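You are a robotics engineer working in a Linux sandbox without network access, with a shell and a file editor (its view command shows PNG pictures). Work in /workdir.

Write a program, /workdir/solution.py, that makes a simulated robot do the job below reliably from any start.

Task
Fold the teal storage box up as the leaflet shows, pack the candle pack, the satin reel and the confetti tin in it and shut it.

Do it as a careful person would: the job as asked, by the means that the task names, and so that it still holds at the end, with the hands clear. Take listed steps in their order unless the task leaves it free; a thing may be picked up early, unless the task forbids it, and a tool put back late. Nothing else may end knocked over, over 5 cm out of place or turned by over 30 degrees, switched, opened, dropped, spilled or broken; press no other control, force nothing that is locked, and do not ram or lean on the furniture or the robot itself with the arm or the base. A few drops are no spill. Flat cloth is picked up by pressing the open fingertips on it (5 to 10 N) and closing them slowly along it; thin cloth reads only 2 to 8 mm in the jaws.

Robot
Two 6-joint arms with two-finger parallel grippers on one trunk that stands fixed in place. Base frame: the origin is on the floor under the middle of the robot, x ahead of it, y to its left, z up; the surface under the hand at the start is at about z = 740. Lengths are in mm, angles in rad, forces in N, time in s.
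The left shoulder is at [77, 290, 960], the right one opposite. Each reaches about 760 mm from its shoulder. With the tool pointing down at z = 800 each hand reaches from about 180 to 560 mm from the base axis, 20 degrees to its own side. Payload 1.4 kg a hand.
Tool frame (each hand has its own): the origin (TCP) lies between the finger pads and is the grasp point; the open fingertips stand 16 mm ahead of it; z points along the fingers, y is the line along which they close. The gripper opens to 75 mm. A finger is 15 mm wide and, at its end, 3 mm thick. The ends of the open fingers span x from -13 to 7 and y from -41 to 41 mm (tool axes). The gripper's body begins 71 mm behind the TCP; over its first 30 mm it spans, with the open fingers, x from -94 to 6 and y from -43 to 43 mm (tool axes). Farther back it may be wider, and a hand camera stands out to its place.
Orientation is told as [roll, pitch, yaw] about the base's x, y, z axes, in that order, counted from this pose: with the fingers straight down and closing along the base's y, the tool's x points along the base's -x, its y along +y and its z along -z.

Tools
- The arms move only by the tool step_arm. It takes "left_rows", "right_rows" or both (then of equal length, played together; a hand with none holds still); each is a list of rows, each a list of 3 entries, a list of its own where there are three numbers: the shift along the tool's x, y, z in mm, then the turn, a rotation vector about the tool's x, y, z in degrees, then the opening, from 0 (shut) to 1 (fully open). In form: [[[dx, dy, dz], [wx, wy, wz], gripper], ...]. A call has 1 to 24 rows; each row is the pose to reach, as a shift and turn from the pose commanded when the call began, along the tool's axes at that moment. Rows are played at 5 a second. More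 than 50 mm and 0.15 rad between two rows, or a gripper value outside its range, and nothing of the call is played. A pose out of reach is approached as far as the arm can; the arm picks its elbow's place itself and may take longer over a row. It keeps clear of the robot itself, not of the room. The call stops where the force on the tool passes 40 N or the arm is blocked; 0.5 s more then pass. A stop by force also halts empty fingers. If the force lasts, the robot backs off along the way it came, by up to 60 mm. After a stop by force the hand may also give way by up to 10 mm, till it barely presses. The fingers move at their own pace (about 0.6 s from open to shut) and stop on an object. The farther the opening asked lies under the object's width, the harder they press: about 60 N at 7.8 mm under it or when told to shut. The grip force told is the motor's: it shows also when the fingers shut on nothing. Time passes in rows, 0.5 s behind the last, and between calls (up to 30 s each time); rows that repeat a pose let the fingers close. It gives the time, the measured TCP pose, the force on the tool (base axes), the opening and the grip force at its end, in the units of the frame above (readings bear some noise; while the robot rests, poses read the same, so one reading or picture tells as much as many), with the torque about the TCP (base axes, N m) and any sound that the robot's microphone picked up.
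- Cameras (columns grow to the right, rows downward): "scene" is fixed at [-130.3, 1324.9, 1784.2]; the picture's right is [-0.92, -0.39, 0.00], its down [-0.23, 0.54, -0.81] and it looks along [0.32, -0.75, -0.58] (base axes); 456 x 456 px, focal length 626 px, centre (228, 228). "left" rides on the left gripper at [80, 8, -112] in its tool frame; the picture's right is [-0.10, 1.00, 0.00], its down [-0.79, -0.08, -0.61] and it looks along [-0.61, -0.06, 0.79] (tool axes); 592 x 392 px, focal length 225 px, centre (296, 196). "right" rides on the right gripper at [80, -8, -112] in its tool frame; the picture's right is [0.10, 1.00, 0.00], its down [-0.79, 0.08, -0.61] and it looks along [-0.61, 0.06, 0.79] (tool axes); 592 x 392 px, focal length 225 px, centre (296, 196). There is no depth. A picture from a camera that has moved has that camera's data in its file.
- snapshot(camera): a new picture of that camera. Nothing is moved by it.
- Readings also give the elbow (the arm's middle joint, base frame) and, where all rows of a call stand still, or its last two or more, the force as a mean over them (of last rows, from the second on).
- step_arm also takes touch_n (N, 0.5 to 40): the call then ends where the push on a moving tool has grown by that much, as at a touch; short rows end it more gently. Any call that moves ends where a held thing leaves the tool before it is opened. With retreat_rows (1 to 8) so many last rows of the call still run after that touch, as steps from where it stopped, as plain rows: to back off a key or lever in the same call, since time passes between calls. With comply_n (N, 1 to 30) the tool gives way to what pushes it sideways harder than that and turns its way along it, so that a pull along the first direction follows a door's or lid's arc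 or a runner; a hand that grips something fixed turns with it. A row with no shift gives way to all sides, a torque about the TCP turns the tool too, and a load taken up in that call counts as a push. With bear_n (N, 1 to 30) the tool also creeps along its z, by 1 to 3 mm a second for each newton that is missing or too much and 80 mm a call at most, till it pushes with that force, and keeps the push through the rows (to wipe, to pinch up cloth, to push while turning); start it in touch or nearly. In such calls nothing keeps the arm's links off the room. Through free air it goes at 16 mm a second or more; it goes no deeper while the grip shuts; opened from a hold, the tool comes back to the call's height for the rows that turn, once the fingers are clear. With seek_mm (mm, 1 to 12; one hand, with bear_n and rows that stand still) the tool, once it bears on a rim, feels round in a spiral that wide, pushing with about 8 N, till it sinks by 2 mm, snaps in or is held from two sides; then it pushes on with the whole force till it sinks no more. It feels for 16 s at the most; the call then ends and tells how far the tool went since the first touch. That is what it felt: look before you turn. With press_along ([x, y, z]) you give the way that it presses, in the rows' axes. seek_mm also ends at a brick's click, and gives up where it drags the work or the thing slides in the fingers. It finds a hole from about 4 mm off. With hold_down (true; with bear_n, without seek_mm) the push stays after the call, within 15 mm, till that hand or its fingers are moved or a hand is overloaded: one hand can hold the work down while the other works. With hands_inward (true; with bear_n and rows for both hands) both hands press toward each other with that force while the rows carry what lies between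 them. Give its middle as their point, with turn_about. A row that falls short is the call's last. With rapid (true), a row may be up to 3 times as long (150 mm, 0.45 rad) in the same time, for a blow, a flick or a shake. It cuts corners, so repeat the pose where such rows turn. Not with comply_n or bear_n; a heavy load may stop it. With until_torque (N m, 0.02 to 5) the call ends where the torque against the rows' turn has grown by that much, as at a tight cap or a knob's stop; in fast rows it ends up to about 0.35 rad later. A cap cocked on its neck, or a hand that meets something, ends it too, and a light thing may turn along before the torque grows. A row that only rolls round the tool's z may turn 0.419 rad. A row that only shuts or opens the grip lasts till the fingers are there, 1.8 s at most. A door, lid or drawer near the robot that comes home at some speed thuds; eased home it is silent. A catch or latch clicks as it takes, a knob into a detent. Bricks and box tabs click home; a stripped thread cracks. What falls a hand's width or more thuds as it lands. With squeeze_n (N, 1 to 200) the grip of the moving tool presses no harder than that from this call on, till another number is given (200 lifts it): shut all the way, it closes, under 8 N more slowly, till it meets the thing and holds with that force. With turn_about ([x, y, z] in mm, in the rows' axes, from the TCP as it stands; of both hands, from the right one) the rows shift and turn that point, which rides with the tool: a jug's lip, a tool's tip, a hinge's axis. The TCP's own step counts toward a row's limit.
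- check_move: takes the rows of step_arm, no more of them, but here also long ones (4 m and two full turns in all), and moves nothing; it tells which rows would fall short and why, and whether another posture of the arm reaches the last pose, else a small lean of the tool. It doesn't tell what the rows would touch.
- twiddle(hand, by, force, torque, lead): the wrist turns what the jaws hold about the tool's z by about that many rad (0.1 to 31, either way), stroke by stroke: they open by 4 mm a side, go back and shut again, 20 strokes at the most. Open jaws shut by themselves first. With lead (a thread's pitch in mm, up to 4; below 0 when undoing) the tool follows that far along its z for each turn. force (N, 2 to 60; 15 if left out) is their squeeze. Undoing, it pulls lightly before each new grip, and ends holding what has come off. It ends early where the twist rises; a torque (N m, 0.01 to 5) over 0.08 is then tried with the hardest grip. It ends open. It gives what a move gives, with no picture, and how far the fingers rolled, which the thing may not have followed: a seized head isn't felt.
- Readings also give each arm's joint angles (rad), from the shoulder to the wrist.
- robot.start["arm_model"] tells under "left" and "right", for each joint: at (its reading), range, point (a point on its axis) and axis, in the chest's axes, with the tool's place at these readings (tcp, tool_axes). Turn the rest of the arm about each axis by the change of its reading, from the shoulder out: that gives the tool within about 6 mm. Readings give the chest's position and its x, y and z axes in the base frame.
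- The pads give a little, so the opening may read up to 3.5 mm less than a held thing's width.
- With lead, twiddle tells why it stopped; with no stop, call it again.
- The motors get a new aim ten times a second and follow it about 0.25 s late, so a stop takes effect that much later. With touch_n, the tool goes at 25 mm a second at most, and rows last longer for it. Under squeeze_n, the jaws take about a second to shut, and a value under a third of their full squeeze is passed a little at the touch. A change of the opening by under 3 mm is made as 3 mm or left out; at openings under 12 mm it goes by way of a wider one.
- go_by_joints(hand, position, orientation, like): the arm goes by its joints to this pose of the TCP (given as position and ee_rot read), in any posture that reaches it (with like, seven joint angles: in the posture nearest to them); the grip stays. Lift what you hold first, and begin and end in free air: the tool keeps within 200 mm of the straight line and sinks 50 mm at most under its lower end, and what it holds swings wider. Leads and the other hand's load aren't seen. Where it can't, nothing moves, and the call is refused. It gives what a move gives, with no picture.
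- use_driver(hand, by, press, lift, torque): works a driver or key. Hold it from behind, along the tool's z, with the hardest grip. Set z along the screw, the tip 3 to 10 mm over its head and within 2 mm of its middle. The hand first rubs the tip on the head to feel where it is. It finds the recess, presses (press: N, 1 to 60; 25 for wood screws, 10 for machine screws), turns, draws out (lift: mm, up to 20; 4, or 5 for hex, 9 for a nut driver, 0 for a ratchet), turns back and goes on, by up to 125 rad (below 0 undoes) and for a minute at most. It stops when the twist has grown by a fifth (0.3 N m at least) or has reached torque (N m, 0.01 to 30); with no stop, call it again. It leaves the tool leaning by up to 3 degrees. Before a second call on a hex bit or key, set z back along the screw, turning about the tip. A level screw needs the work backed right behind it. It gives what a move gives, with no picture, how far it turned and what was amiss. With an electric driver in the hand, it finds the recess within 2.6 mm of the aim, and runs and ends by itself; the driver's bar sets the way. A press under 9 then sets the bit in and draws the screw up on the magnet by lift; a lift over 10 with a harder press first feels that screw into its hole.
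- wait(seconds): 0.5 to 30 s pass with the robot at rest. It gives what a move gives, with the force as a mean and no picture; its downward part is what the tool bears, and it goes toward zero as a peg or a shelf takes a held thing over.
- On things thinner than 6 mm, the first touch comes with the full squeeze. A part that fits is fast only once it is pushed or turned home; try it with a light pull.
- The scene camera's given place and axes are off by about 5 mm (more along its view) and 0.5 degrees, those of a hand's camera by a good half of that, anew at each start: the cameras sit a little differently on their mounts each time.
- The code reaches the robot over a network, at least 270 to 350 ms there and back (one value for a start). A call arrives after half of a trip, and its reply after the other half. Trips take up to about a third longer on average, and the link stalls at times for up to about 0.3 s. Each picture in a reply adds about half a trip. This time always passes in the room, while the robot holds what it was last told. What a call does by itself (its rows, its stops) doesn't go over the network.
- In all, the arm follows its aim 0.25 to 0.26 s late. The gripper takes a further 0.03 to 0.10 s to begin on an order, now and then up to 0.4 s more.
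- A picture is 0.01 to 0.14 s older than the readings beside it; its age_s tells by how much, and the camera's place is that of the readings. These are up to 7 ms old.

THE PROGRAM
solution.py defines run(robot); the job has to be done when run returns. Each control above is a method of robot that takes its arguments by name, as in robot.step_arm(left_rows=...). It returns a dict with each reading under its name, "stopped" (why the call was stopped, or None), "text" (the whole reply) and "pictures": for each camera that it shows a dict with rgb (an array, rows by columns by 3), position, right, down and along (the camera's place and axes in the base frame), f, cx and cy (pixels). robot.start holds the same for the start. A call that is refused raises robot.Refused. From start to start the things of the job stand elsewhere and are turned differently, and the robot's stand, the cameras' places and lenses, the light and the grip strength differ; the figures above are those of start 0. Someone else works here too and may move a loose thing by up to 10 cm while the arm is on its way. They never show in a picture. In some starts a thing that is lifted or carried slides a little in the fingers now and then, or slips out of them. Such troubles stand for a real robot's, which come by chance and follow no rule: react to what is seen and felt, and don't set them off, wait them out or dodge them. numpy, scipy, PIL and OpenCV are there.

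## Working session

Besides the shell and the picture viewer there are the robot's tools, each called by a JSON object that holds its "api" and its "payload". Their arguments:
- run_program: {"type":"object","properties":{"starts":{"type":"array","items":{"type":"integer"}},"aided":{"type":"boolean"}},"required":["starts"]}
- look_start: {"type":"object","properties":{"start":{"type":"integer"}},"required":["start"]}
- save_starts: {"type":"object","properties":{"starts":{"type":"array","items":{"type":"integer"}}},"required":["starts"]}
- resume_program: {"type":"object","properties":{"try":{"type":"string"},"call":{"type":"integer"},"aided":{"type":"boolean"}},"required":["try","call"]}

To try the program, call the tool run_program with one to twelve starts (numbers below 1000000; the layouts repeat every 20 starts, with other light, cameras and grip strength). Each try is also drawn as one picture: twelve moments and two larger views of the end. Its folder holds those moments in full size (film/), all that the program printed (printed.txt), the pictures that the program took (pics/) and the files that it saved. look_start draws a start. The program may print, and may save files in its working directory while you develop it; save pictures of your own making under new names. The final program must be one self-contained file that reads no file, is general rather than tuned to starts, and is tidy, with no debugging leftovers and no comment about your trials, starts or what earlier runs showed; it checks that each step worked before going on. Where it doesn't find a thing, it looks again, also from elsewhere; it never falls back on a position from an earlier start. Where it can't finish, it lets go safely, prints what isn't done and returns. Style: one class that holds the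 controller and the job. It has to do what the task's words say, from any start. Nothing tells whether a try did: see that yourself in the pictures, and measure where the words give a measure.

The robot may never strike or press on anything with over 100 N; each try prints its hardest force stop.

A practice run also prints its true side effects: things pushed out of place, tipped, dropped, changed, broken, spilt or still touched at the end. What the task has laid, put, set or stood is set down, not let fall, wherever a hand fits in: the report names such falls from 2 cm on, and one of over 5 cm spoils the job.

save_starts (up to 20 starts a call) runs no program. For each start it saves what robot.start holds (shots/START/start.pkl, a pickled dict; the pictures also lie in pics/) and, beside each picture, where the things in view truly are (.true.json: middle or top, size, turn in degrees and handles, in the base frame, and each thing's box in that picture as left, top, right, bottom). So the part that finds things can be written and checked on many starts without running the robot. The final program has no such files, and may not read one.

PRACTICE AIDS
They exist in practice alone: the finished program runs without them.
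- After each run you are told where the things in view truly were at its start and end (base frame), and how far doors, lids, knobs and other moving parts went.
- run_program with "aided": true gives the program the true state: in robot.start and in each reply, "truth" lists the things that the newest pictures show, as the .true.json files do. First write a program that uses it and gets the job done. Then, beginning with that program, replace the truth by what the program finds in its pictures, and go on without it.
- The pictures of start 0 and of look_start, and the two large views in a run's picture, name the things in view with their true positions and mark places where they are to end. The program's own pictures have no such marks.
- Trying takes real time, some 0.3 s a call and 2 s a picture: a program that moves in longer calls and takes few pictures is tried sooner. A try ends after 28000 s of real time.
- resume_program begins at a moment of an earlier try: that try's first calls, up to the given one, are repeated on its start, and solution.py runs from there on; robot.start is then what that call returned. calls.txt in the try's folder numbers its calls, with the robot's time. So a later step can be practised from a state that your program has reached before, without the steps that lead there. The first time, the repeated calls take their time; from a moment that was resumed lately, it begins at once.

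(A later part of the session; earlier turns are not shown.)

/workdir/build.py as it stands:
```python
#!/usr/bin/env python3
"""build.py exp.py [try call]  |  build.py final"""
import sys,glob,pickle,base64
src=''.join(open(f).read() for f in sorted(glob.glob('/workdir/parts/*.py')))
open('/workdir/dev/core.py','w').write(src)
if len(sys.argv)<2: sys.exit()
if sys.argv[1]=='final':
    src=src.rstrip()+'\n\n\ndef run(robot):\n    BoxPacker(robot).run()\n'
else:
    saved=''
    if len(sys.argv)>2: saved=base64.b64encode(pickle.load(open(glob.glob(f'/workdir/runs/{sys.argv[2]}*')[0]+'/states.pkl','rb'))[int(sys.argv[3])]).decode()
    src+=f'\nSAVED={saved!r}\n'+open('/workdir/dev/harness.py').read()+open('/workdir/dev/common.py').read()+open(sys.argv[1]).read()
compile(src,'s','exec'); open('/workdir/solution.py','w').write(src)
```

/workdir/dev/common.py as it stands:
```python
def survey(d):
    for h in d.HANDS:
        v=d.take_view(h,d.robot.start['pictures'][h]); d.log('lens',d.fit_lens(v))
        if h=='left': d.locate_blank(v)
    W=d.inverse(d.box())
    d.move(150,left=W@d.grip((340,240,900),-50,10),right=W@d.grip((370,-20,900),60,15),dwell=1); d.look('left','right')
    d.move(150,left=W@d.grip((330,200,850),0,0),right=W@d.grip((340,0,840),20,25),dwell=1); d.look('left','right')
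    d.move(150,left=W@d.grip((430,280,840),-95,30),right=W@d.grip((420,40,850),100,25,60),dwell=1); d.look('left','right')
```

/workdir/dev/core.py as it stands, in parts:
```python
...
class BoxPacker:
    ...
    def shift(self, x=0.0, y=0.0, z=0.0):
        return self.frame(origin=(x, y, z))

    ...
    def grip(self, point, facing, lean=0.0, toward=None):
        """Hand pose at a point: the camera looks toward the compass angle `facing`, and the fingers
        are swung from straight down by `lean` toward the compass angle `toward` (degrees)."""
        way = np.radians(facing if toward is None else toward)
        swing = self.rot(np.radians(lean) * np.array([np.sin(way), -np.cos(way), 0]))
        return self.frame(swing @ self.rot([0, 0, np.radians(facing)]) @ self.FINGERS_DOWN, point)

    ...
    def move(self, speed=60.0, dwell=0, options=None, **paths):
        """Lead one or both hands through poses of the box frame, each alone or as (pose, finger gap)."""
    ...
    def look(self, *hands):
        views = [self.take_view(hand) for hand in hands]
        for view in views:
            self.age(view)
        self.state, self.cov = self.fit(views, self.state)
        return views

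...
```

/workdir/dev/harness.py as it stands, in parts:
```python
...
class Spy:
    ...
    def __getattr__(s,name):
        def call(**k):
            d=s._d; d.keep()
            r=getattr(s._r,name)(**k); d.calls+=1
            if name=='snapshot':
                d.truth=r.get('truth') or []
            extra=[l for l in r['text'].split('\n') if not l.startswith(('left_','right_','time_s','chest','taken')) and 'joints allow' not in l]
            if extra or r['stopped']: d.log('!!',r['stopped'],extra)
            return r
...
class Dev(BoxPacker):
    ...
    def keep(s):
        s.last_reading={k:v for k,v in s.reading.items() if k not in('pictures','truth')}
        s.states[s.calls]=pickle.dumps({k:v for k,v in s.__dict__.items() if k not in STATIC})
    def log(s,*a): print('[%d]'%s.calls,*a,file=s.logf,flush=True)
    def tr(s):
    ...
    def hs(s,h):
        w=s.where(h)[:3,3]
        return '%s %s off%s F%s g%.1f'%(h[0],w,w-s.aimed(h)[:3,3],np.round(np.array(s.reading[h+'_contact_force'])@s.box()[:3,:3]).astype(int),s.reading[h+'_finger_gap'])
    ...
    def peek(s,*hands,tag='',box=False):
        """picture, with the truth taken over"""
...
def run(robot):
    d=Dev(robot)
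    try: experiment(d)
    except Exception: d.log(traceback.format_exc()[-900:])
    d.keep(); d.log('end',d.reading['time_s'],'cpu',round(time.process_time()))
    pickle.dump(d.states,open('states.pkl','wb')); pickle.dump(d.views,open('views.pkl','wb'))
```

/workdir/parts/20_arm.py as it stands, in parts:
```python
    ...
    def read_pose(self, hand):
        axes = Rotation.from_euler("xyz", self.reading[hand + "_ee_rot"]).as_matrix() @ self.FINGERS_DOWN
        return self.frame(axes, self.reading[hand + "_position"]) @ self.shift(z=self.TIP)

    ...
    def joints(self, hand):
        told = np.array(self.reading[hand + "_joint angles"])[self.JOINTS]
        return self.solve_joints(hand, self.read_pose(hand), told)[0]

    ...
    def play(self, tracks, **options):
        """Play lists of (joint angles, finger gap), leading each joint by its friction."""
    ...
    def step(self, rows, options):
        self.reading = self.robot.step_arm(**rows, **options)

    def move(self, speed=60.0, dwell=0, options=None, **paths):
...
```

```bash
cd /workdir; ./L 0 | sed 's/box 401,171,74. y-90 t0//'
```

```text
/workdir/runs/008_start2
[36] look [('l', 187, 244)] box 399,168,741 y-90  | TRUE 
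[37] l10 l [-210.7   -3.1    3.6] off[ 0.6 -3.1  5.1] F[ 1 -2  4] g40.0
[39] l10  | l [-205.9   -1.1    3.4] off[-11.6  -1.1   5. ] F[-5  2  1] g40.3
[41] 1  | l [-202.3   -0.9    5.2] off[-6.  -0.9  0.8] F[-1  0 -2] g40.0
[43] 3  | l [-202.3   -1.     5.8] off[-6.  -1.  -0.7] F[-1  0 -3] g40.0
[45] 5  | l [-202.3   -0.7    6.6] off[-6.  -0.7 -1.9] F[ 0 -1 -3] g40.0
[47] 7  | l [-201.    -1.3    8.8] off[-4.7 -1.3 -1.7] F[-2  0 -1] g40.0
[49] 12  | l [-200.8   -1.9   13.7] off[-4.5 -1.8 -1.8] F[ 0  0 -2] g40.0
[53] look [('l', 163, 199)] box 399,168,741 y-90  | TRUE 
[54] l0 l [-231.1   -0.5   -0.4] off[-0.1 -0.5  4.6] F[ 0 -1  5] g0.0
[56] l0  | l [-225.7    1.1    0.3] off[-11.7   1.1   5.3] F[-3  3  2] g0.0
[58] 1  | l [-224.8   -0.2    2.4] off[-8.8 -0.2  1.4] F[-1 -1 -1] g0.0
[60] 3  | l [-224.7   -0.5    3. ] off[-8.7 -0.5 -0. ] F[-1 -1 -1] g0.0
[62] 5  Lo=1 | l [-224.7   -0.4    4.7] off[-8.7 -0.4 -0.3] F[-1  0 -3] g0.0
[64] 7  Lo=1 | l [-224.4   -0.2    6.7] off[-8.4 -0.2 -0.3] F[ 0 -1 -2] g0.0
[66] 12  Li=1 Lo=3 Lt=1 | l [-224.    -0.3   10.4] off[-8.  -0.3 -1.6] F[ 0  0 -3] g0.0
[70] look [('l', 238, 372)] box 398,169,741 y-90 Lo=2 | TRUE  Li=1 Lt=1
[71] l50 l [-217.6   -1.6   19.4] off[ 0.5 -1.6  9.1] F[ 3 -4  4] g39.8
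[73] l50  Li=1 Lt=1 | l [-210.7    1.6   19.4] off[-9.6  1.6  9.1] F[-8  4  0] g39.8
[75] 1  Li=1 Lt=1 | l [-209.1    0.7   20.2] off[-5.9  0.8  3.9] F[ 1 -2  0] g40.0
[77] 3  Li=1 Lt=1 | l [-209.2    0.9   20.5] off[-6.   0.9  2.2] F[-1  2 -2] g40.0
[79] 5  Li=1 Lt=1 | l [-209.     0.8   20.7] off[-5.8  0.8  0.4] F[-2  1 -1] g40.0
[81] 7  Li=1 Lt=1 | l [-208.1    0.4   20.8] off[-4.9  0.4 -1.5] F[-4  6 -2] g40.0
[83] 12  Li=1 Lo=2 Lt=1 | l [-206.6   -1.5   23.2] off[-3.5 -1.5 -4.2] F[-2  2 -2] g40.0
[84] Traceback (most recent call last):
  File "solution.py", line 650, in run
    try: experiment(d)
         ~~~~~~~~~~^^^
  File "solution.py", line 670, in experiment
    d.move(120,left=(P(-235,30),40 if n in('l10','l50') else 0))
    ~~~~~~^^^^^^^^^^^^^^^^^^^^^^^^^^^^^^^^^^^^^^^^^^^^^^^^^^^^^^
  File "solution.py", line 210, in move
    raise RuntimeError(f"the {hand} hand cannot reach {pose[:3, 3].round()}")
RuntimeError: the left hand cannot reach [-239.    0.   26.]

[84] end 97.2 cpu 2
```

```bash
cd /workdir; cat > dev/e1.py <<'E'
def experiment(d):
    def P(r,a,lean,dz=0,g=20):
        a=np.radians(a); return d.grip((-45,-56.5-r*np.cos(a),r*np.sin(a)+dz),0,lean,90)@d.shift(y=g/2)
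    H=lambda z:d.grip((75,0,z),180,35)
    d.move(120,left=(P(70,0,40,40),20),right=(H(40),60))
    d.move(40,left=P(70,0,40,8),right=H(-8)); d.look('left'); d.log(d.hs('right'))
    d.move(15,left=[P(69,0,40,-5),P(53,0,40,-5)]); d.peek('left','right')
    d.move(15,left=[P(54,0,40,3),P(54,10,40,1)]); d.peek('left','right')
    d.move(15,left=[P(53,20,40),P(48,28,40)]); d.peek('left','right')
    d.move(25,left=[P(42,40,40),P(40,50,40)]); d.peek('left','right')
    d.move(25,left=[P(40,20,40)]); d.peek('left',tag='back')
    prev=20
    for top in(90,115,140):
        d.move(40,left=[P(42,a,max(40-max(a-50,0),0)) for a in np.arange(top,prev,-10)[::-1]]); d.peek('left','right',tag=top)
        prev=top-65
        d.move(40,left=[P(42,a,max(40-max(a-50,0),0)) for a in np.arange(prev,top,10)[::-1]]); d.peek('left',tag='back')
    d.reading=d.robot.wait(seconds=20); d.peek('left','scene',tag='wait')
E
./build.py dev/e1.py 007 10
```

```text
(no output)
```

{"api": "resume_program", "payload": {"try": "007_start2", "call": 10, "aided": true}}

```text
start 2: the program ran to its end; ended at 85 s after 35 calls; force stops 0; side effects: none; picture: runs/009_start2/film.png
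truly, at the start (base frame, mm): teal storage box middle [401.0, 171.0, 741.0], turned -90.0 degrees; candle pack middle [532.0, -176.0, 753.0], turned -81.0 degrees; teal storage box inside top [405.0, 171.0, 743.0], turned -90.0 degrees; satin reel middle [438.0, -186.0, 754.0], turned -94.0 degrees; confetti tin middle [358.0, -194.0, 754.0], turned -74.0 degrees; teal storage box front wall middle [314.0, 170.0, 741.0], turned to 0.0 degrees (shut 90.0, open 0.0); teal storage box right front ear middle [316.0, 55.0, 741.0], turned to -0.0 degrees (shut 90.0, open 0.0); teal storage box right outer wall middle [402.0, 47.0, 741.0], turned to -0.0 degrees (shut 90.0, open 0.0); teal storage box right wall top middle [402.0, 13.0, 741.0], turned to 0.0 degrees (shut 90.0, open 0.0); teal storage box left front ear middle [315.0, 285.0, 741.0], turned to -0.0 degrees (shut 90.0, open 0.0); teal storage box right inner wall middle [402.0, -21.0, 741.0], turned to 0.0 degrees (shut 90.0, open 0.0); teal storage box back wall middle [488.0, 171.0, 741.0], turned to -0.0 degrees (shut 90.0, open 0.0); teal storage box right back ear middle [487.0, 56.0, 741.0], turned to 0.0 degrees (shut 90.0, open 0.0); teal storage box left outer wall middle [400.0, 295.0, 741.0], turned to -0.0 degrees (shut 90.0, open 0.0); parts tray middle [453.0, -184.0, 745.0], turned -84.0 degrees; teal storage box left wall top middle [400.0, 328.0, 741.0], turned to 0.0 degrees (shut 90.0, open 0.0)
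truly, at the end (base frame, mm): teal storage box middle [401.0, 171.0, 741.0], turned -90.0 degrees; candle pack middle [532.0, -176.0, 753.0], turned -81.0 degrees; teal storage box inside top [405.0, 171.0, 743.0], turned -90.0 degrees; satin reel middle [438.0, -186.0, 754.0], turned -94.0 degrees; confetti tin middle [358.0, -194.0, 754.0], turned -74.0 degrees; teal storage box right outer wall middle [402.0, 47.0, 741.0], turned to -0.0 degrees (shut 90.0, open 0.0); teal storage box left outer wall middle [400.0, 295.0, 741.0], turned to -0.0 degrees (shut 90.0, open 0.0); teal storage box right wall top middle [402.0, 13.0, 741.0], turned to 0.0 degrees (shut 90.0, open 0.0); teal storage box left back ear middle [486.0, 286.0, 741.0], turned to 0.0 degrees (shut 90.0, open 0.0); teal storage box right back ear middle [487.0, 56.0, 741.0], turned to 0.0 degrees (shut 90.0, open 0.0); teal storage box left wall top middle [400.0, 328.0, 741.0], turned to 0.0 degrees (shut 90.0, open 0.0); teal storage box right inner wall middle [402.0, -21.0, 741.0], turned to 0.0 degrees (shut 90.0, open 0.0); teal storage box left inner wall middle [400.0, 362.0, 741.0], turned to 0.0 degrees (shut 90.0, open 0.0); teal storage box back wall middle [488.0, 171.0, 741.0], turned to -0.0 degrees (shut 90.0, open 0.0); teal storage box right front ear middle [316.0, 55.0, 741.0], turned to -0.0 degrees (shut 90.0, open 0.0); teal storage box left front ear middle [315.0, 285.0, 741.0], turned to -0.0 degrees (shut 90.0, open 0.0)
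truly, parts that move: teal storage box front wall turns from 90 (shut) to 0 (open) degrees: 0 at the start, 0 to 0 on the way, 0 at the end; teal storage box right front ear turns from 90 (shut) to 0 (open) degrees: -0 at the start, -0 to -0 on the way, -0 at the end; teal storage box right outer wall turns from 90 (shut) to 0 (open) degrees: -0 at the start, -0 to -0 on the way, -0 at the end; teal storage box right wall top turns from 90 (shut) to 0 (open) degrees: 0 at the start, 0 to 0 on the way, 0 at the end; teal storage box left front ear turns from 90 (shut) to 0 (open) degrees: -0 at the start, -0 to -0 on the way, -0 at the end; teal storage box right inner wall turns from 90 (shut) to 0 (open) degrees: 0 at the start, 0 to 0 on the way, 0 at the end; teal storage box back wall turns from 90 (shut) to 0 (open) degrees: -0 at the start, -0 to -0 on the way, -0 at the end; teal storage box right back ear turns from 90 (shut) to 0 (open) degrees: 0 at the start, 0 to 0 on the way, 0 at the end
```

```bash
cd /workdir; ./L 0 | sed 's/box 401,171,74. y-90 t0//'
```

```text
/workdir/runs/009_start2
[11] !! None ['left hand out of reach, approached as far as the arm can: row 3 (row 3: joint 6 at its end (1 is at the shoulder); short by 7.0 mm and 0.052 rad)']
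[13] look [('l', 324, 402)] box 399,169,741 y-90  | TRUE 
[13] r [114.7  34.2  67.2] off[39.7 34.2 75.2] F[1 1 1] g60.1
[16]   | l [-101.2  -19.    47.7] off[-56.1  82.8  46.3] F[ 0 -3  1] g19.8 | r [115.   34.2  66.9] off[40.  34.2 74.9] F[0 0 1] g60.1
[19]   | l [-108.2   -5.4   61.6] off[-63.2  96.6  44.8] F[-1 -2  0] g19.8 | r [115.3  34.1  66.5] off[40.3 34.1 74.5] F[ 1 -2  1] g60.1
[22]   | l [-104.6   11.6   70. ] off[-59.5 102.9  41. ] F[ 0 -3  1] g19.8 | r [115.7  34.1  66.2] off[40.7 34.1 74.2] F[ 0 -1  0] g60.1
[25]   | l [-97.5  29.9  70.8] off[-52.4 104.4  33.7] F[ 0 -4  1] g19.8 | r [115.8  34.2  65.7] off[40.8 34.2 73.7] F[ 0 -1  1] g60.1
[27] back  | l [-102.3    1.6   50.8] off[-57.3  88.   30.6] F[ 0  2 -2] g19.8
[28] !! None ['left hand out of reach, approached as far as the arm can: row 12 (row 12: joint 6 at its end (1 is at the shoulder); short by 3.0 mm and 0.07 rad)']
[30] 90  | l [-88.8  42.7  61.3] off[-43.8  89.2  19.3] F[-2 -1  0] g19.8 | r [116.2  34.3  65.3] off[41.2 34.3 73.3] F[ 0 -1  2] g60.1
[32] back  | l [-105.6   -4.6   49.2] off[-60.6  82.3  25. ] F[0 3 0] g19.8
[35] 115  | l [-80.1  56.7  54.5] off[-35.1  85.4  16.4] F[ 0 -4  1] g19.8 | r [116.6  34.1  64.7] off[41.6 34.1 72.7] F[ 0 -1  0] g60.1
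[37] back  | l [-105.7   10.5   58.6] off[-60.7  86.3  20. ] F[-1  5 -3] g19.8
[40] 140  | l [-69.   65.   43.6] off[-24.   79.4  16.6] F[-2 -8  1] g19.8 | r [116.9  33.9  64. ] off[41.9 33.9 72. ] F[ 1 -1  1] g60.1
[42] back  | l [-96.5  33.3  62.8] off[-51.5  91.   19.6] F[-1  5 -1] g19.8
[45] wait  | l [-96.2  32.3  63.3] off[-51.2  90.   20.1] F[0 3 0] g19.8
[45] end 83.4 cpu 2
```

```bash
cd /workdir; python3 - <<'E'
p='/workdir/dev/harness.py'; s=open(p).read()
s=s.replace("d=s._d; d.keep()","d=s._d\n            if name!='step_arm': d.keep()")
s=s.replace("    def log(s,*a)","    def play(s,*a,**k):\n        s.keep(); return super().play(*a,**k)\n    def step(s,*a,**k):\n        r=super().step(*a,**k); s.keep(); return r\n    def log(s,*a)")
s=s.replace("d.log(traceback.format_exc()[-900:])","d.log(' / '.join(l.strip()[:150] for l in traceback.format_exc().split('\\n')[3:] if l.strip() and l.strip()[0] not in '~^' and 'File' not in l))")
open(p,'w').write(s)
p='/workdir/parts/20_arm.py'; s=open(p).read()
s=s.replace('''        self.reading = self.robot.step_arm(**rows, **options)
''','''        """One call of step_arm. If it falls short, take the arms as they stand and raise."""
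        self.reading = self.robot.step_arm(**rows, **options)
        if self.reading["stopped"] or "out of reach" in self.reading["text"]:
            for hand in self.HANDS:
                if hand + "_rows" in rows:
                    self.commanded[hand], self.aim[hand] = self.read_pose(hand), self.joints(hand)
            raise RuntimeError(f"a move fell short: {self.reading['stopped'] or 'out of reach'}")
''')
open(p,'w').write(s)
E
sed -i 's/^def experiment(d):/def experiment(d):\n    survey(d); d.peek("left",box=True)/' dev/e1.py; ./build.py dev/e1.py
```

```text
(no output)
```

{"api": "run_program", "payload": {"starts": [2], "aided": true}}

```text
start 2: the program ran to its end; ended at 19 s after 12 calls; force stops 0; side effects: box is still touched; picture: runs/010_start2/film.png
truly, at the start (base frame, mm): teal storage box middle [401.0, 171.0, 741.0], turned -90.0 degrees; candle pack middle [532.0, -176.0, 753.0], turned -81.0 degrees; teal storage box inside top [405.0, 171.0, 743.0], turned -90.0 degrees; satin reel middle [438.0, -186.0, 754.0], turned -94.0 degrees; confetti tin middle [358.0, -194.0, 754.0], turned -74.0 degrees; teal storage box front wall middle [314.0, 170.0, 741.0], turned to 0.0 degrees (shut 90.0, open 0.0); teal storage box right front ear middle [316.0, 55.0, 741.0], turned to -0.0 degrees (shut 90.0, open 0.0); teal storage box right outer wall middle [402.0, 47.0, 741.0], turned to -0.0 degrees (shut 90.0, open 0.0); teal storage box right wall top middle [402.0, 13.0, 741.0], turned to 0.0 degrees (shut 90.0, open 0.0); teal storage box left front ear middle [315.0, 285.0, 741.0], turned to -0.0 degrees (shut 90.0, open 0.0); teal storage box right inner wall middle [402.0, -21.0, 741.0], turned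 to 0.0 degrees (shut 90.0, open 0.0); teal storage box back wall middle [488.0, 171.0, 741.0], turned to -0.0 degrees (shut 90.0, open 0.0); teal storage box right back ear middle [487.0, 56.0, 741.0], turned to 0.0 degrees (shut 90.0, open 0.0); teal storage box left outer wall middle [400.0, 295.0, 741.0], turned to -0.0 degrees (shut 90.0, open 0.0); parts tray middle [453.0, -184.0, 745.0], turned -84.0 degrees; teal storage box left wall top middle [400.0, 328.0, 741.0], turned to 0.0 degrees (shut 90.0, open 0.0)
truly, at the end (base frame, mm): teal storage box middle [401.0, 171.0, 741.0], turned -90.0 degrees; candle pack middle [532.0, -176.0, 753.0], turned -81.0 degrees; teal storage box inside top [405.0, 171.0, 743.0], turned -90.0 degrees; satin reel middle [438.0, -186.0, 754.0], turned -94.0 degrees; confetti tin middle [358.0, -194.0, 754.0], turned -74.0 degrees; teal storage box right outer wall middle [402.0, 47.0, 742.0], turned to 0.0 degrees (shut 90.0, open 0.0); teal storage box right wall top middle [402.0, 13.0, 742.0], turned to -0.0 degrees (shut 90.0, open 0.0); teal storage box front wall middle [314.0, 170.0, 742.0], turned to 0.0 degrees (shut 90.0, open 0.0); teal storage box left front ear middle [315.0, 285.0, 742.0], turned to -0.0 degrees (shut 90.0, open 0.0); teal storage box right back ear middle [487.0, 56.0, 741.0], turned to 0.0 degrees (shut 90.0, open 0.0); teal storage box right front ear middle [316.0, 55.0, 742.0], turned to 0.0 degrees (shut 90.0, open 0.0); teal storage box right inner wall middle [402.0, -20.0, 742.0], turned to -0.0 degrees (shut 90.0, open 0.0); teal storage box back wall middle [488.0, 171.0, 741.0], turned to 0.0 degrees (shut 90.0, open 0.0); teal storage box left outer wall middle [400.0, 295.0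, 741.0], turned to -0.0 degrees (shut 90.0, open 0.0); teal storage box left wall top middle [400.0, 329.0, 741.0], turned to -0.0 degrees (shut 90.0, open 0.0); teal storage box right lid wing middle [575.0, 67.0, 741.0], turned to 0.0 degrees (shut 90.0, open 0.0)
truly, parts that move: teal storage box front wall turns from 90 (shut) to 0 (open) degrees: 0 at the start, 0 to 0 on the way, 0 at the end; teal storage box right front ear turns from 90 (shut) to 0 (open) degrees: -0 at the start, -0 to -0 on the way, 0 at the end; teal storage box right outer wall turns from 90 (shut) to 0 (open) degrees: -0 at the start, -0 to -0 on the way, 0 at the end; teal storage box right wall top turns from 90 (shut) to 0 (open) degrees: 0 at the start, 0 to 0 on the way, -0 at the end; teal storage box left front ear turns from 90 (shut) to 0 (open) degrees: -0 at the start, -0 to -0 on the way, -0 at the end; teal storage box right inner wall turns from 90 (shut) to 0 (open) degrees: 0 at the start, 0 to 0 on the way, -0 at the end; teal storage box back wall turns from 90 (shut) to 0 (open) degrees: -0 at the start, -0 to -0 on the way, 0 at the end; teal storage box right back ear turns from 90 (shut) to 0 (open) degrees: 0 at the start, 0 to 0 on the way, 0 at the end
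```

```bash
cd /workdir; ./L 0 | tail -n +7 | sed 's/box 401,171,74. y-90 t0//'
```

```text
[10]   | l [-119.    20.9   98.7] off[ 0.5  0.1 -0.3] F[ 1 -4  0] g74.9
[12] !! None ["left hand out of reach, approached as far as the arm can: row 5 (row 5: the arm would meet the robot's body; short by 4.0 mm and 0.0 rad)"]
[12] d.move(40,left=P(70,0,40,8),right=H(-8)); d.look('left'); d.log(d.hs('right')) / self.play({h: t + t[-1:] * dwell for h, t in tracks.items()}, **(options or {})) / s.keep(); return super().play(*a,**k) / self.step(rows, options) / r=super().step(*a,**k); s.keep(); return r / raise RuntimeError(f"a move fell short: {self.reading['stopped'] or 'out of reach'}") / RuntimeError: a move fell short: out of reach
[12] end 19.3 cpu 2
```

```bash
cd /workdir && ls && wc -l parts/* dev/* && cat parts/00_head.py parts/10_geom.py parts/20_arm.py
```

```text
L
build.py
dev
parts
pics
runs
shots
show.py
solution.py
start0
tmp
   52 parts/00_head.py
   45 parts/10_geom.py
  141 parts/20_arm.py
  100 parts/30_blank.py
  192 parts/40_see.py
   44 parts/45_lens.py
   58 dev/base0.py
    8 dev/common.py
  574 dev/core.py
   18 dev/e1.py
   12 dev/e2.py
   88 dev/harness.py
  110 dev/model0.py
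 1442 total
"""Fold the teal mailer box, pack the three goods in it and shut it.

Lengths are in mm. A hand's pose is that of the point midway between its fingertips. The box frame has
its origin under the middle of the base, x to the right, y toward the lid and z up.
"""
import cv2
import numpy as np
from scipy.spatial.transform import Rotation


class BoxPacker:
    """The controller and the job."""

    HANDS = ("left", "right")
    JOINTS = [0, 1, 3, 4, 5, 6]
    FINGERS_DOWN = np.diag([-1.0, 1.0, -1.0])
    TIP = 16.0
    FULL_GAP = 75.0
    TABLE = 740.0
    CARD = 2.8
    # Cross-sections of a finger: place along it, reach of its sloping back, thickness.
    FINGER = ((0, -5, 1.8), (-29, -24, 6.8), (-68, -50, 24), (-82, -62, 25))
    # Stretches of a finger's outline as its camera sees it: ends, number of samples, outward side.
    FINGER_OUTLINE = (((6, 2.3, -4), (6.5, 6.3, -25), 8, (0, 1, 0)), ((6.5, 9.1, -34), (6.5, 20.1, -60), 8, (0, 1, 0)),
                      ((5.2, 0.3, -1.2), (5.2, 1.3, -1.2), 3, (0, 0, 1)), ((-10, 0, -8), (-32, 0, -39), 8, (0, -1, 0)))
    # How far friction lets each joint trail its command (rad); refined while moving.
    STICTION = (0.004, 0.015, 0.0095, 0.009, 0.0085, 0.007)

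    # The estimated state: per arm its mounting, joint zeros, camera mount and a local remainder,
    # then the pose of the box and its crease angles.
    ARM_STATE = {"left": slice(0, 24), "right": slice(24, 48)}
    BOX_STATE = slice(48, 54)
    CREASE_STATE = 53
    ARM_SIGMA = [10, 10, 6, .006, .015, .003, .015, .015, .015, .05, .05, .06,
                 3, 3, 4, .005, .005, .005, 1, 1, 1, .003, .003, .003]

    def __init__(self, robot):
        self.robot = robot
        self.reading = robot.start
        self.build_arms(robot.start)
        self.build_blank()
        self.state = np.zeros(self.CREASE_STATE + len(self.panels))
        self.cov = np.diag(np.square(self.ARM_SIGMA * 2 + [0] * (len(self.state) - 48))).astype(float)
        self.gap = {h: self.FULL_GAP for h in self.HANDS}
        self.commanded = {h: self.read_pose(h) for h in self.HANDS}
        self.aim = {h: self.joints(h) for h in self.HANDS}
        self.drag = {h: np.zeros(6) for h in self.HANDS}
        self.stiction = {h: np.array(self.STICTION) for h in self.HANDS}
        self.droop = {h: np.zeros(6) for h in self.HANDS}
        self.seen_at = {h: self.joints(h) for h in self.HANDS}
        self.sounds = []

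    # ------------------------------------------------------------------ geometry

    @staticmethod
    def rot(vector):
        return cv2.Rodrigues(np.array(vector, float))[0]

    @staticmethod
    def rotvec(matrix):
        return Rotation.from_matrix(matrix[:3, :3]).as_rotvec()

    @staticmethod
    def frame(axes=np.eye(3), origin=(0, 0, 0)):
        pose = np.eye(4)
        pose[:3, :3], pose[:3, 3] = axes, origin
        return pose

    def inverse(self, pose):
        return self.frame(pose[:3, :3].T, -pose[:3, :3].T @ pose[:3, 3])

    def about(self, vector, point):
        axes = self.rot(vector)
        return self.frame(axes, point - axes @ point)

    def shift(self, x=0.0, y=0.0, z=0.0):
        return self.frame(origin=(x, y, z))

    @staticmethod
    def apply(pose, points):
        return np.asarray(points, float) @ pose[:3, :3].T + pose[:3, 3]

    def twist(self, start, end):
        """Shift and turn, in the outer axes, that take one pose to another."""
        return np.r_[end[:3, 3] - start[:3, 3], self.rotvec(end[:3, :3] @ start[:3, :3].T)]

    def between(self, start, end, part):
        step = self.twist(start, end) * part
        return self.frame(self.rot(step[3:]) @ start[:3, :3], start[:3, 3] + step[:3])

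    def grip(self, point, facing, lean=0.0, toward=None):
        """Hand pose at a point: the camera looks toward the compass angle `facing`, and the fingers
        are swung from straight down by `lean` toward the compass angle `toward` (degrees)."""
        way = np.radians(facing if toward is None else toward)
        swing = self.rot(np.radians(lean) * np.array([np.sin(way), -np.cos(way), 0]))
        return self.frame(swing @ self.rot([0, 0, np.radians(facing)]) @ self.FINGERS_DOWN, point)

    # ------------------------------------------------------------------ arms

    def build_arms(self, start):
        self.chain, self.mount = {}, {}
        chest = self.frame(np.array(start["chest axes"]).T, start["chest position"])
        for hand in self.HANDS:
            model = start["arm_model"][hand]
            axes = np.array(model["axis"])[self.JOINTS] @ chest[:3, :3].T
            tool = Rotation.from_matrix(chest[:3, :3] @ np.array(model["tool_axes"]).T).as_matrix()
            self.chain[hand] = {
                "at": np.array(model["at"])[self.JOINTS],
                "range": np.array(model["range"])[self.JOINTS],
                "points": self.apply(chest, model["point"])[self.JOINTS],
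                "axes": axes / np.linalg.norm(axes, axis=1, keepdims=True),
                "tip": self.frame(tool, self.apply(chest, model["tcp"])) @ self.shift(z=self.TIP)}
            self.mount[hand] = self.inverse(self.read_pose(hand)) @ self.told_camera(start["pictures"][hand])

    def read_pose(self, hand):
        axes = Rotation.from_euler("xyz", self.reading[hand + "_ee_rot"]).as_matrix() @ self.FINGERS_DOWN
        return self.frame(axes, self.reading[hand + "_position"]) @ self.shift(z=self.TIP)

    def links(self, hand, joints):
        """The hand's pose as the motors tell it, and the points and axes of the joints."""
        chain, pose = self.chain[hand], np.eye(4)
        points, axes = np.empty((6, 3)), np.empty((6, 3))
        for i in range(6):
            points[i], axes[i] = self.apply(pose, chain["points"][i]), pose[:3, :3] @ chain["axes"][i]
            pose = pose @ self.about(chain["axes"][i] * (joints[i] - chain["at"][i]), chain["points"][i])
        return pose @ chain["tip"], points, axes

    def solve_joints(self, hand, goal, joints, margin=0.0):
        """Joint angles for a pose as the motors tell it, and how far they miss it."""
        weights = np.array([1, 1, 1, 200, 200, 200.0])
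        low, high = self.chain[hand]["range"].T
        for _ in range(25):
            pose, points, axes = self.links(hand, joints)
            error = self.twist(pose, goal) * weights
            if np.linalg.norm(error) < 0.05:
                break
            jac = np.vstack([np.cross(axes, pose[:3, 3] - points).T, axes.T]) * weights[:, None]
            step = np.linalg.solve(jac.T @ jac + 20 * np.eye(6), jac.T @ error)
            joints = np.clip(joints + step * min(1, 0.5 / np.abs(step).max()), low + margin, high - margin)
        return joints, np.linalg.norm(error)

    def joints(self, hand):
        told = np.array(self.reading[hand + "_joint angles"])[self.JOINTS]
        return self.solve_joints(hand, self.read_pose(hand), told)[0]

    def true_pose(self, hand, joints, errors=None):
        """Where the hand truly is at these joint readings, by the arm's estimated errors."""
        errors = self.state[self.ARM_STATE[hand]] if errors is None else errors
        pose = self.about(errors[3:6], self.chain[hand]["points"][0]) @ self.links(hand, joints + errors[6:12])[0]
        return self.frame(self.rot(errors[21:24]) @ pose[:3, :3], pose[:3, 3] + errors[:3] + errors[18:21])

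    def reach(self, hand, pose, joints=None):
        """Joint readings that truly put the hand at a pose of the box frame, and the miss."""
        errors, pose = self.state[self.ARM_STATE[hand]], self.box() @ pose
        pose = self.frame(self.rot(-errors[21:24]) @ pose[:3, :3], pose[:3, 3] - errors[:3] - errors[18:21])
        pose = self.about(-errors[3:6], self.chain[hand]["points"][0]) @ pose
        joints = self.aim[hand] if joints is None else joints
        joints, miss = self.solve_joints(hand, pose, joints + errors[6:12], margin=-0.15)
        low, high = self.chain[hand]["range"].T
        allowed = np.clip(joints - errors[6:12], low + 0.03, high - 0.03)
        return allowed, miss + 200 * np.abs(allowed + errors[6:12] - joints).sum()

    def where(self, hand):
        """The hand's present pose in the box frame."""
        return self.inverse(self.box()) @ self.true_pose(hand, self.joints(hand))

    def aimed(self, hand):
        """The pose in the box frame that the hand was last sent to."""
        return self.inverse(self.box()) @ self.true_pose(hand, self.aim[hand])

    def play(self, tracks, **options):
        """Play lists of (joint angles, finger gap), leading each joint by its friction."""
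        count = len(next(iter(tracks.values())))
        for first in range(0, count, 24):
            rows = {}
            for hand, track in tracks.items():
                origin = self.inverse(self.commanded[hand] @ self.shift(z=-self.TIP))
                rows[hand + "_rows"] = []
                for joints, gap in track[first:first + 24]:
                    self.drag[hand] = np.clip(self.drag[hand] + (joints - self.aim[hand]) / 0.002, -1, 1)
                    self.aim[hand], self.gap[hand] = joints, gap
                    lead = self.drag[hand] * self.stiction[hand] + self.droop[hand]
                    self.commanded[hand] = self.links(hand, joints + lead)[0]
                    step = origin @ self.commanded[hand] @ self.shift(z=-self.TIP)
                    rows[hand + "_rows"].append([step[:3, 3].tolist(), np.degrees(self.rotvec(step)).tolist(),
                                                 float(np.clip(gap / self.FULL_GAP, 0, 1))])
            self.step(rows, options)

    def step(self, rows, options):
        """One call of step_arm. If it falls short, take the arms as they stand and raise."""
        self.reading = self.robot.step_arm(**rows, **options)
        if self.reading["stopped"] or "out of reach" in self.reading["text"]:
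            for hand in self.HANDS:
                if hand + "_rows" in rows:
                    self.commanded[hand], self.aim[hand] = self.read_pose(hand), self.joints(hand)
            raise RuntimeError(f"a move fell short: {self.reading['stopped'] or 'out of reach'}")

    def move(self, speed=60.0, dwell=0, options=None, **paths):
        """Lead one or both hands through poses of the box frame, each alone or as (pose, finger gap)."""
        paths = {h: p if isinstance(p, list) else [p] for h, p in paths.items()}
        last = {h: (self.aimed(h), self.gap[h], self.aim[h]) for h in paths}
        tracks = {h: [] for h in paths}
        for leg in zip(*paths.values()):
            goals = {h: w if isinstance(w, tuple) else (w, last[h][1]) for h, w in zip(paths, leg)}
            count = 1
            for hand, (pose, gap) in goals.items():
                step = self.twist(last[hand][0], pose)
                length = max(np.linalg.norm(step[:3]), abs(gap - last[hand][1]) / 2)
                turn = np.linalg.norm(step[3:])
                count = max(count, int(np.ceil(max(5 * length / speed, turn / min(0.11, speed / 500)))))
            for hand, (pose, gap) in goals.items():
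                start, start_gap, joints = last[hand]
                for part in np.arange(1, count + 1) / count:
                    joints, miss = self.reach(hand, self.between(start, pose, part), joints)
                    if miss > 3:
                        raise RuntimeError(f"the {hand} hand cannot reach {pose[:3, 3].round()}")
                    tracks[hand].append((joints, start_gap + part * (gap - start_gap)))
                last[hand] = (pose, gap, joints)
        self.play({h: t + t[-1:] * dwell for h, t in tracks.items()}, **(options or {}))

    def learn_friction(self, hand):
        """After a move through free air, adapt the lead to how far the joints stopped short."""
        short = np.clip(self.aim[hand] - self.joints(hand), -0.008, 0.008) * (np.abs(self.drag[hand]) == 1)
        self.stiction[hand] = np.clip(self.stiction[hand] + 0.12 * short * self.drag[hand], 0.002, 0.025)
        self.droop[hand] = self.droop[hand] + 0.12 * short

    def settle(self, hand, tolerance=1.3, tries=3):
        """Nudge the joints that friction has left off their aim."""
        for _ in range(tries):
            if np.linalg.norm(self.twist(self.where(hand), self.aimed(hand))[:3]) < tolerance:
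                return
            short = self.aim[hand] - self.joints(hand)
            self.drag[hand] = np.where(np.abs(short) > 0.003, np.sign(short), self.drag[hand])
            droop = self.droop[hand]
            self.droop[hand] = droop + 0.5 * short
            self.play({hand: [(self.aim[hand], self.gap[hand])]})
            self.droop[hand] = droop
```

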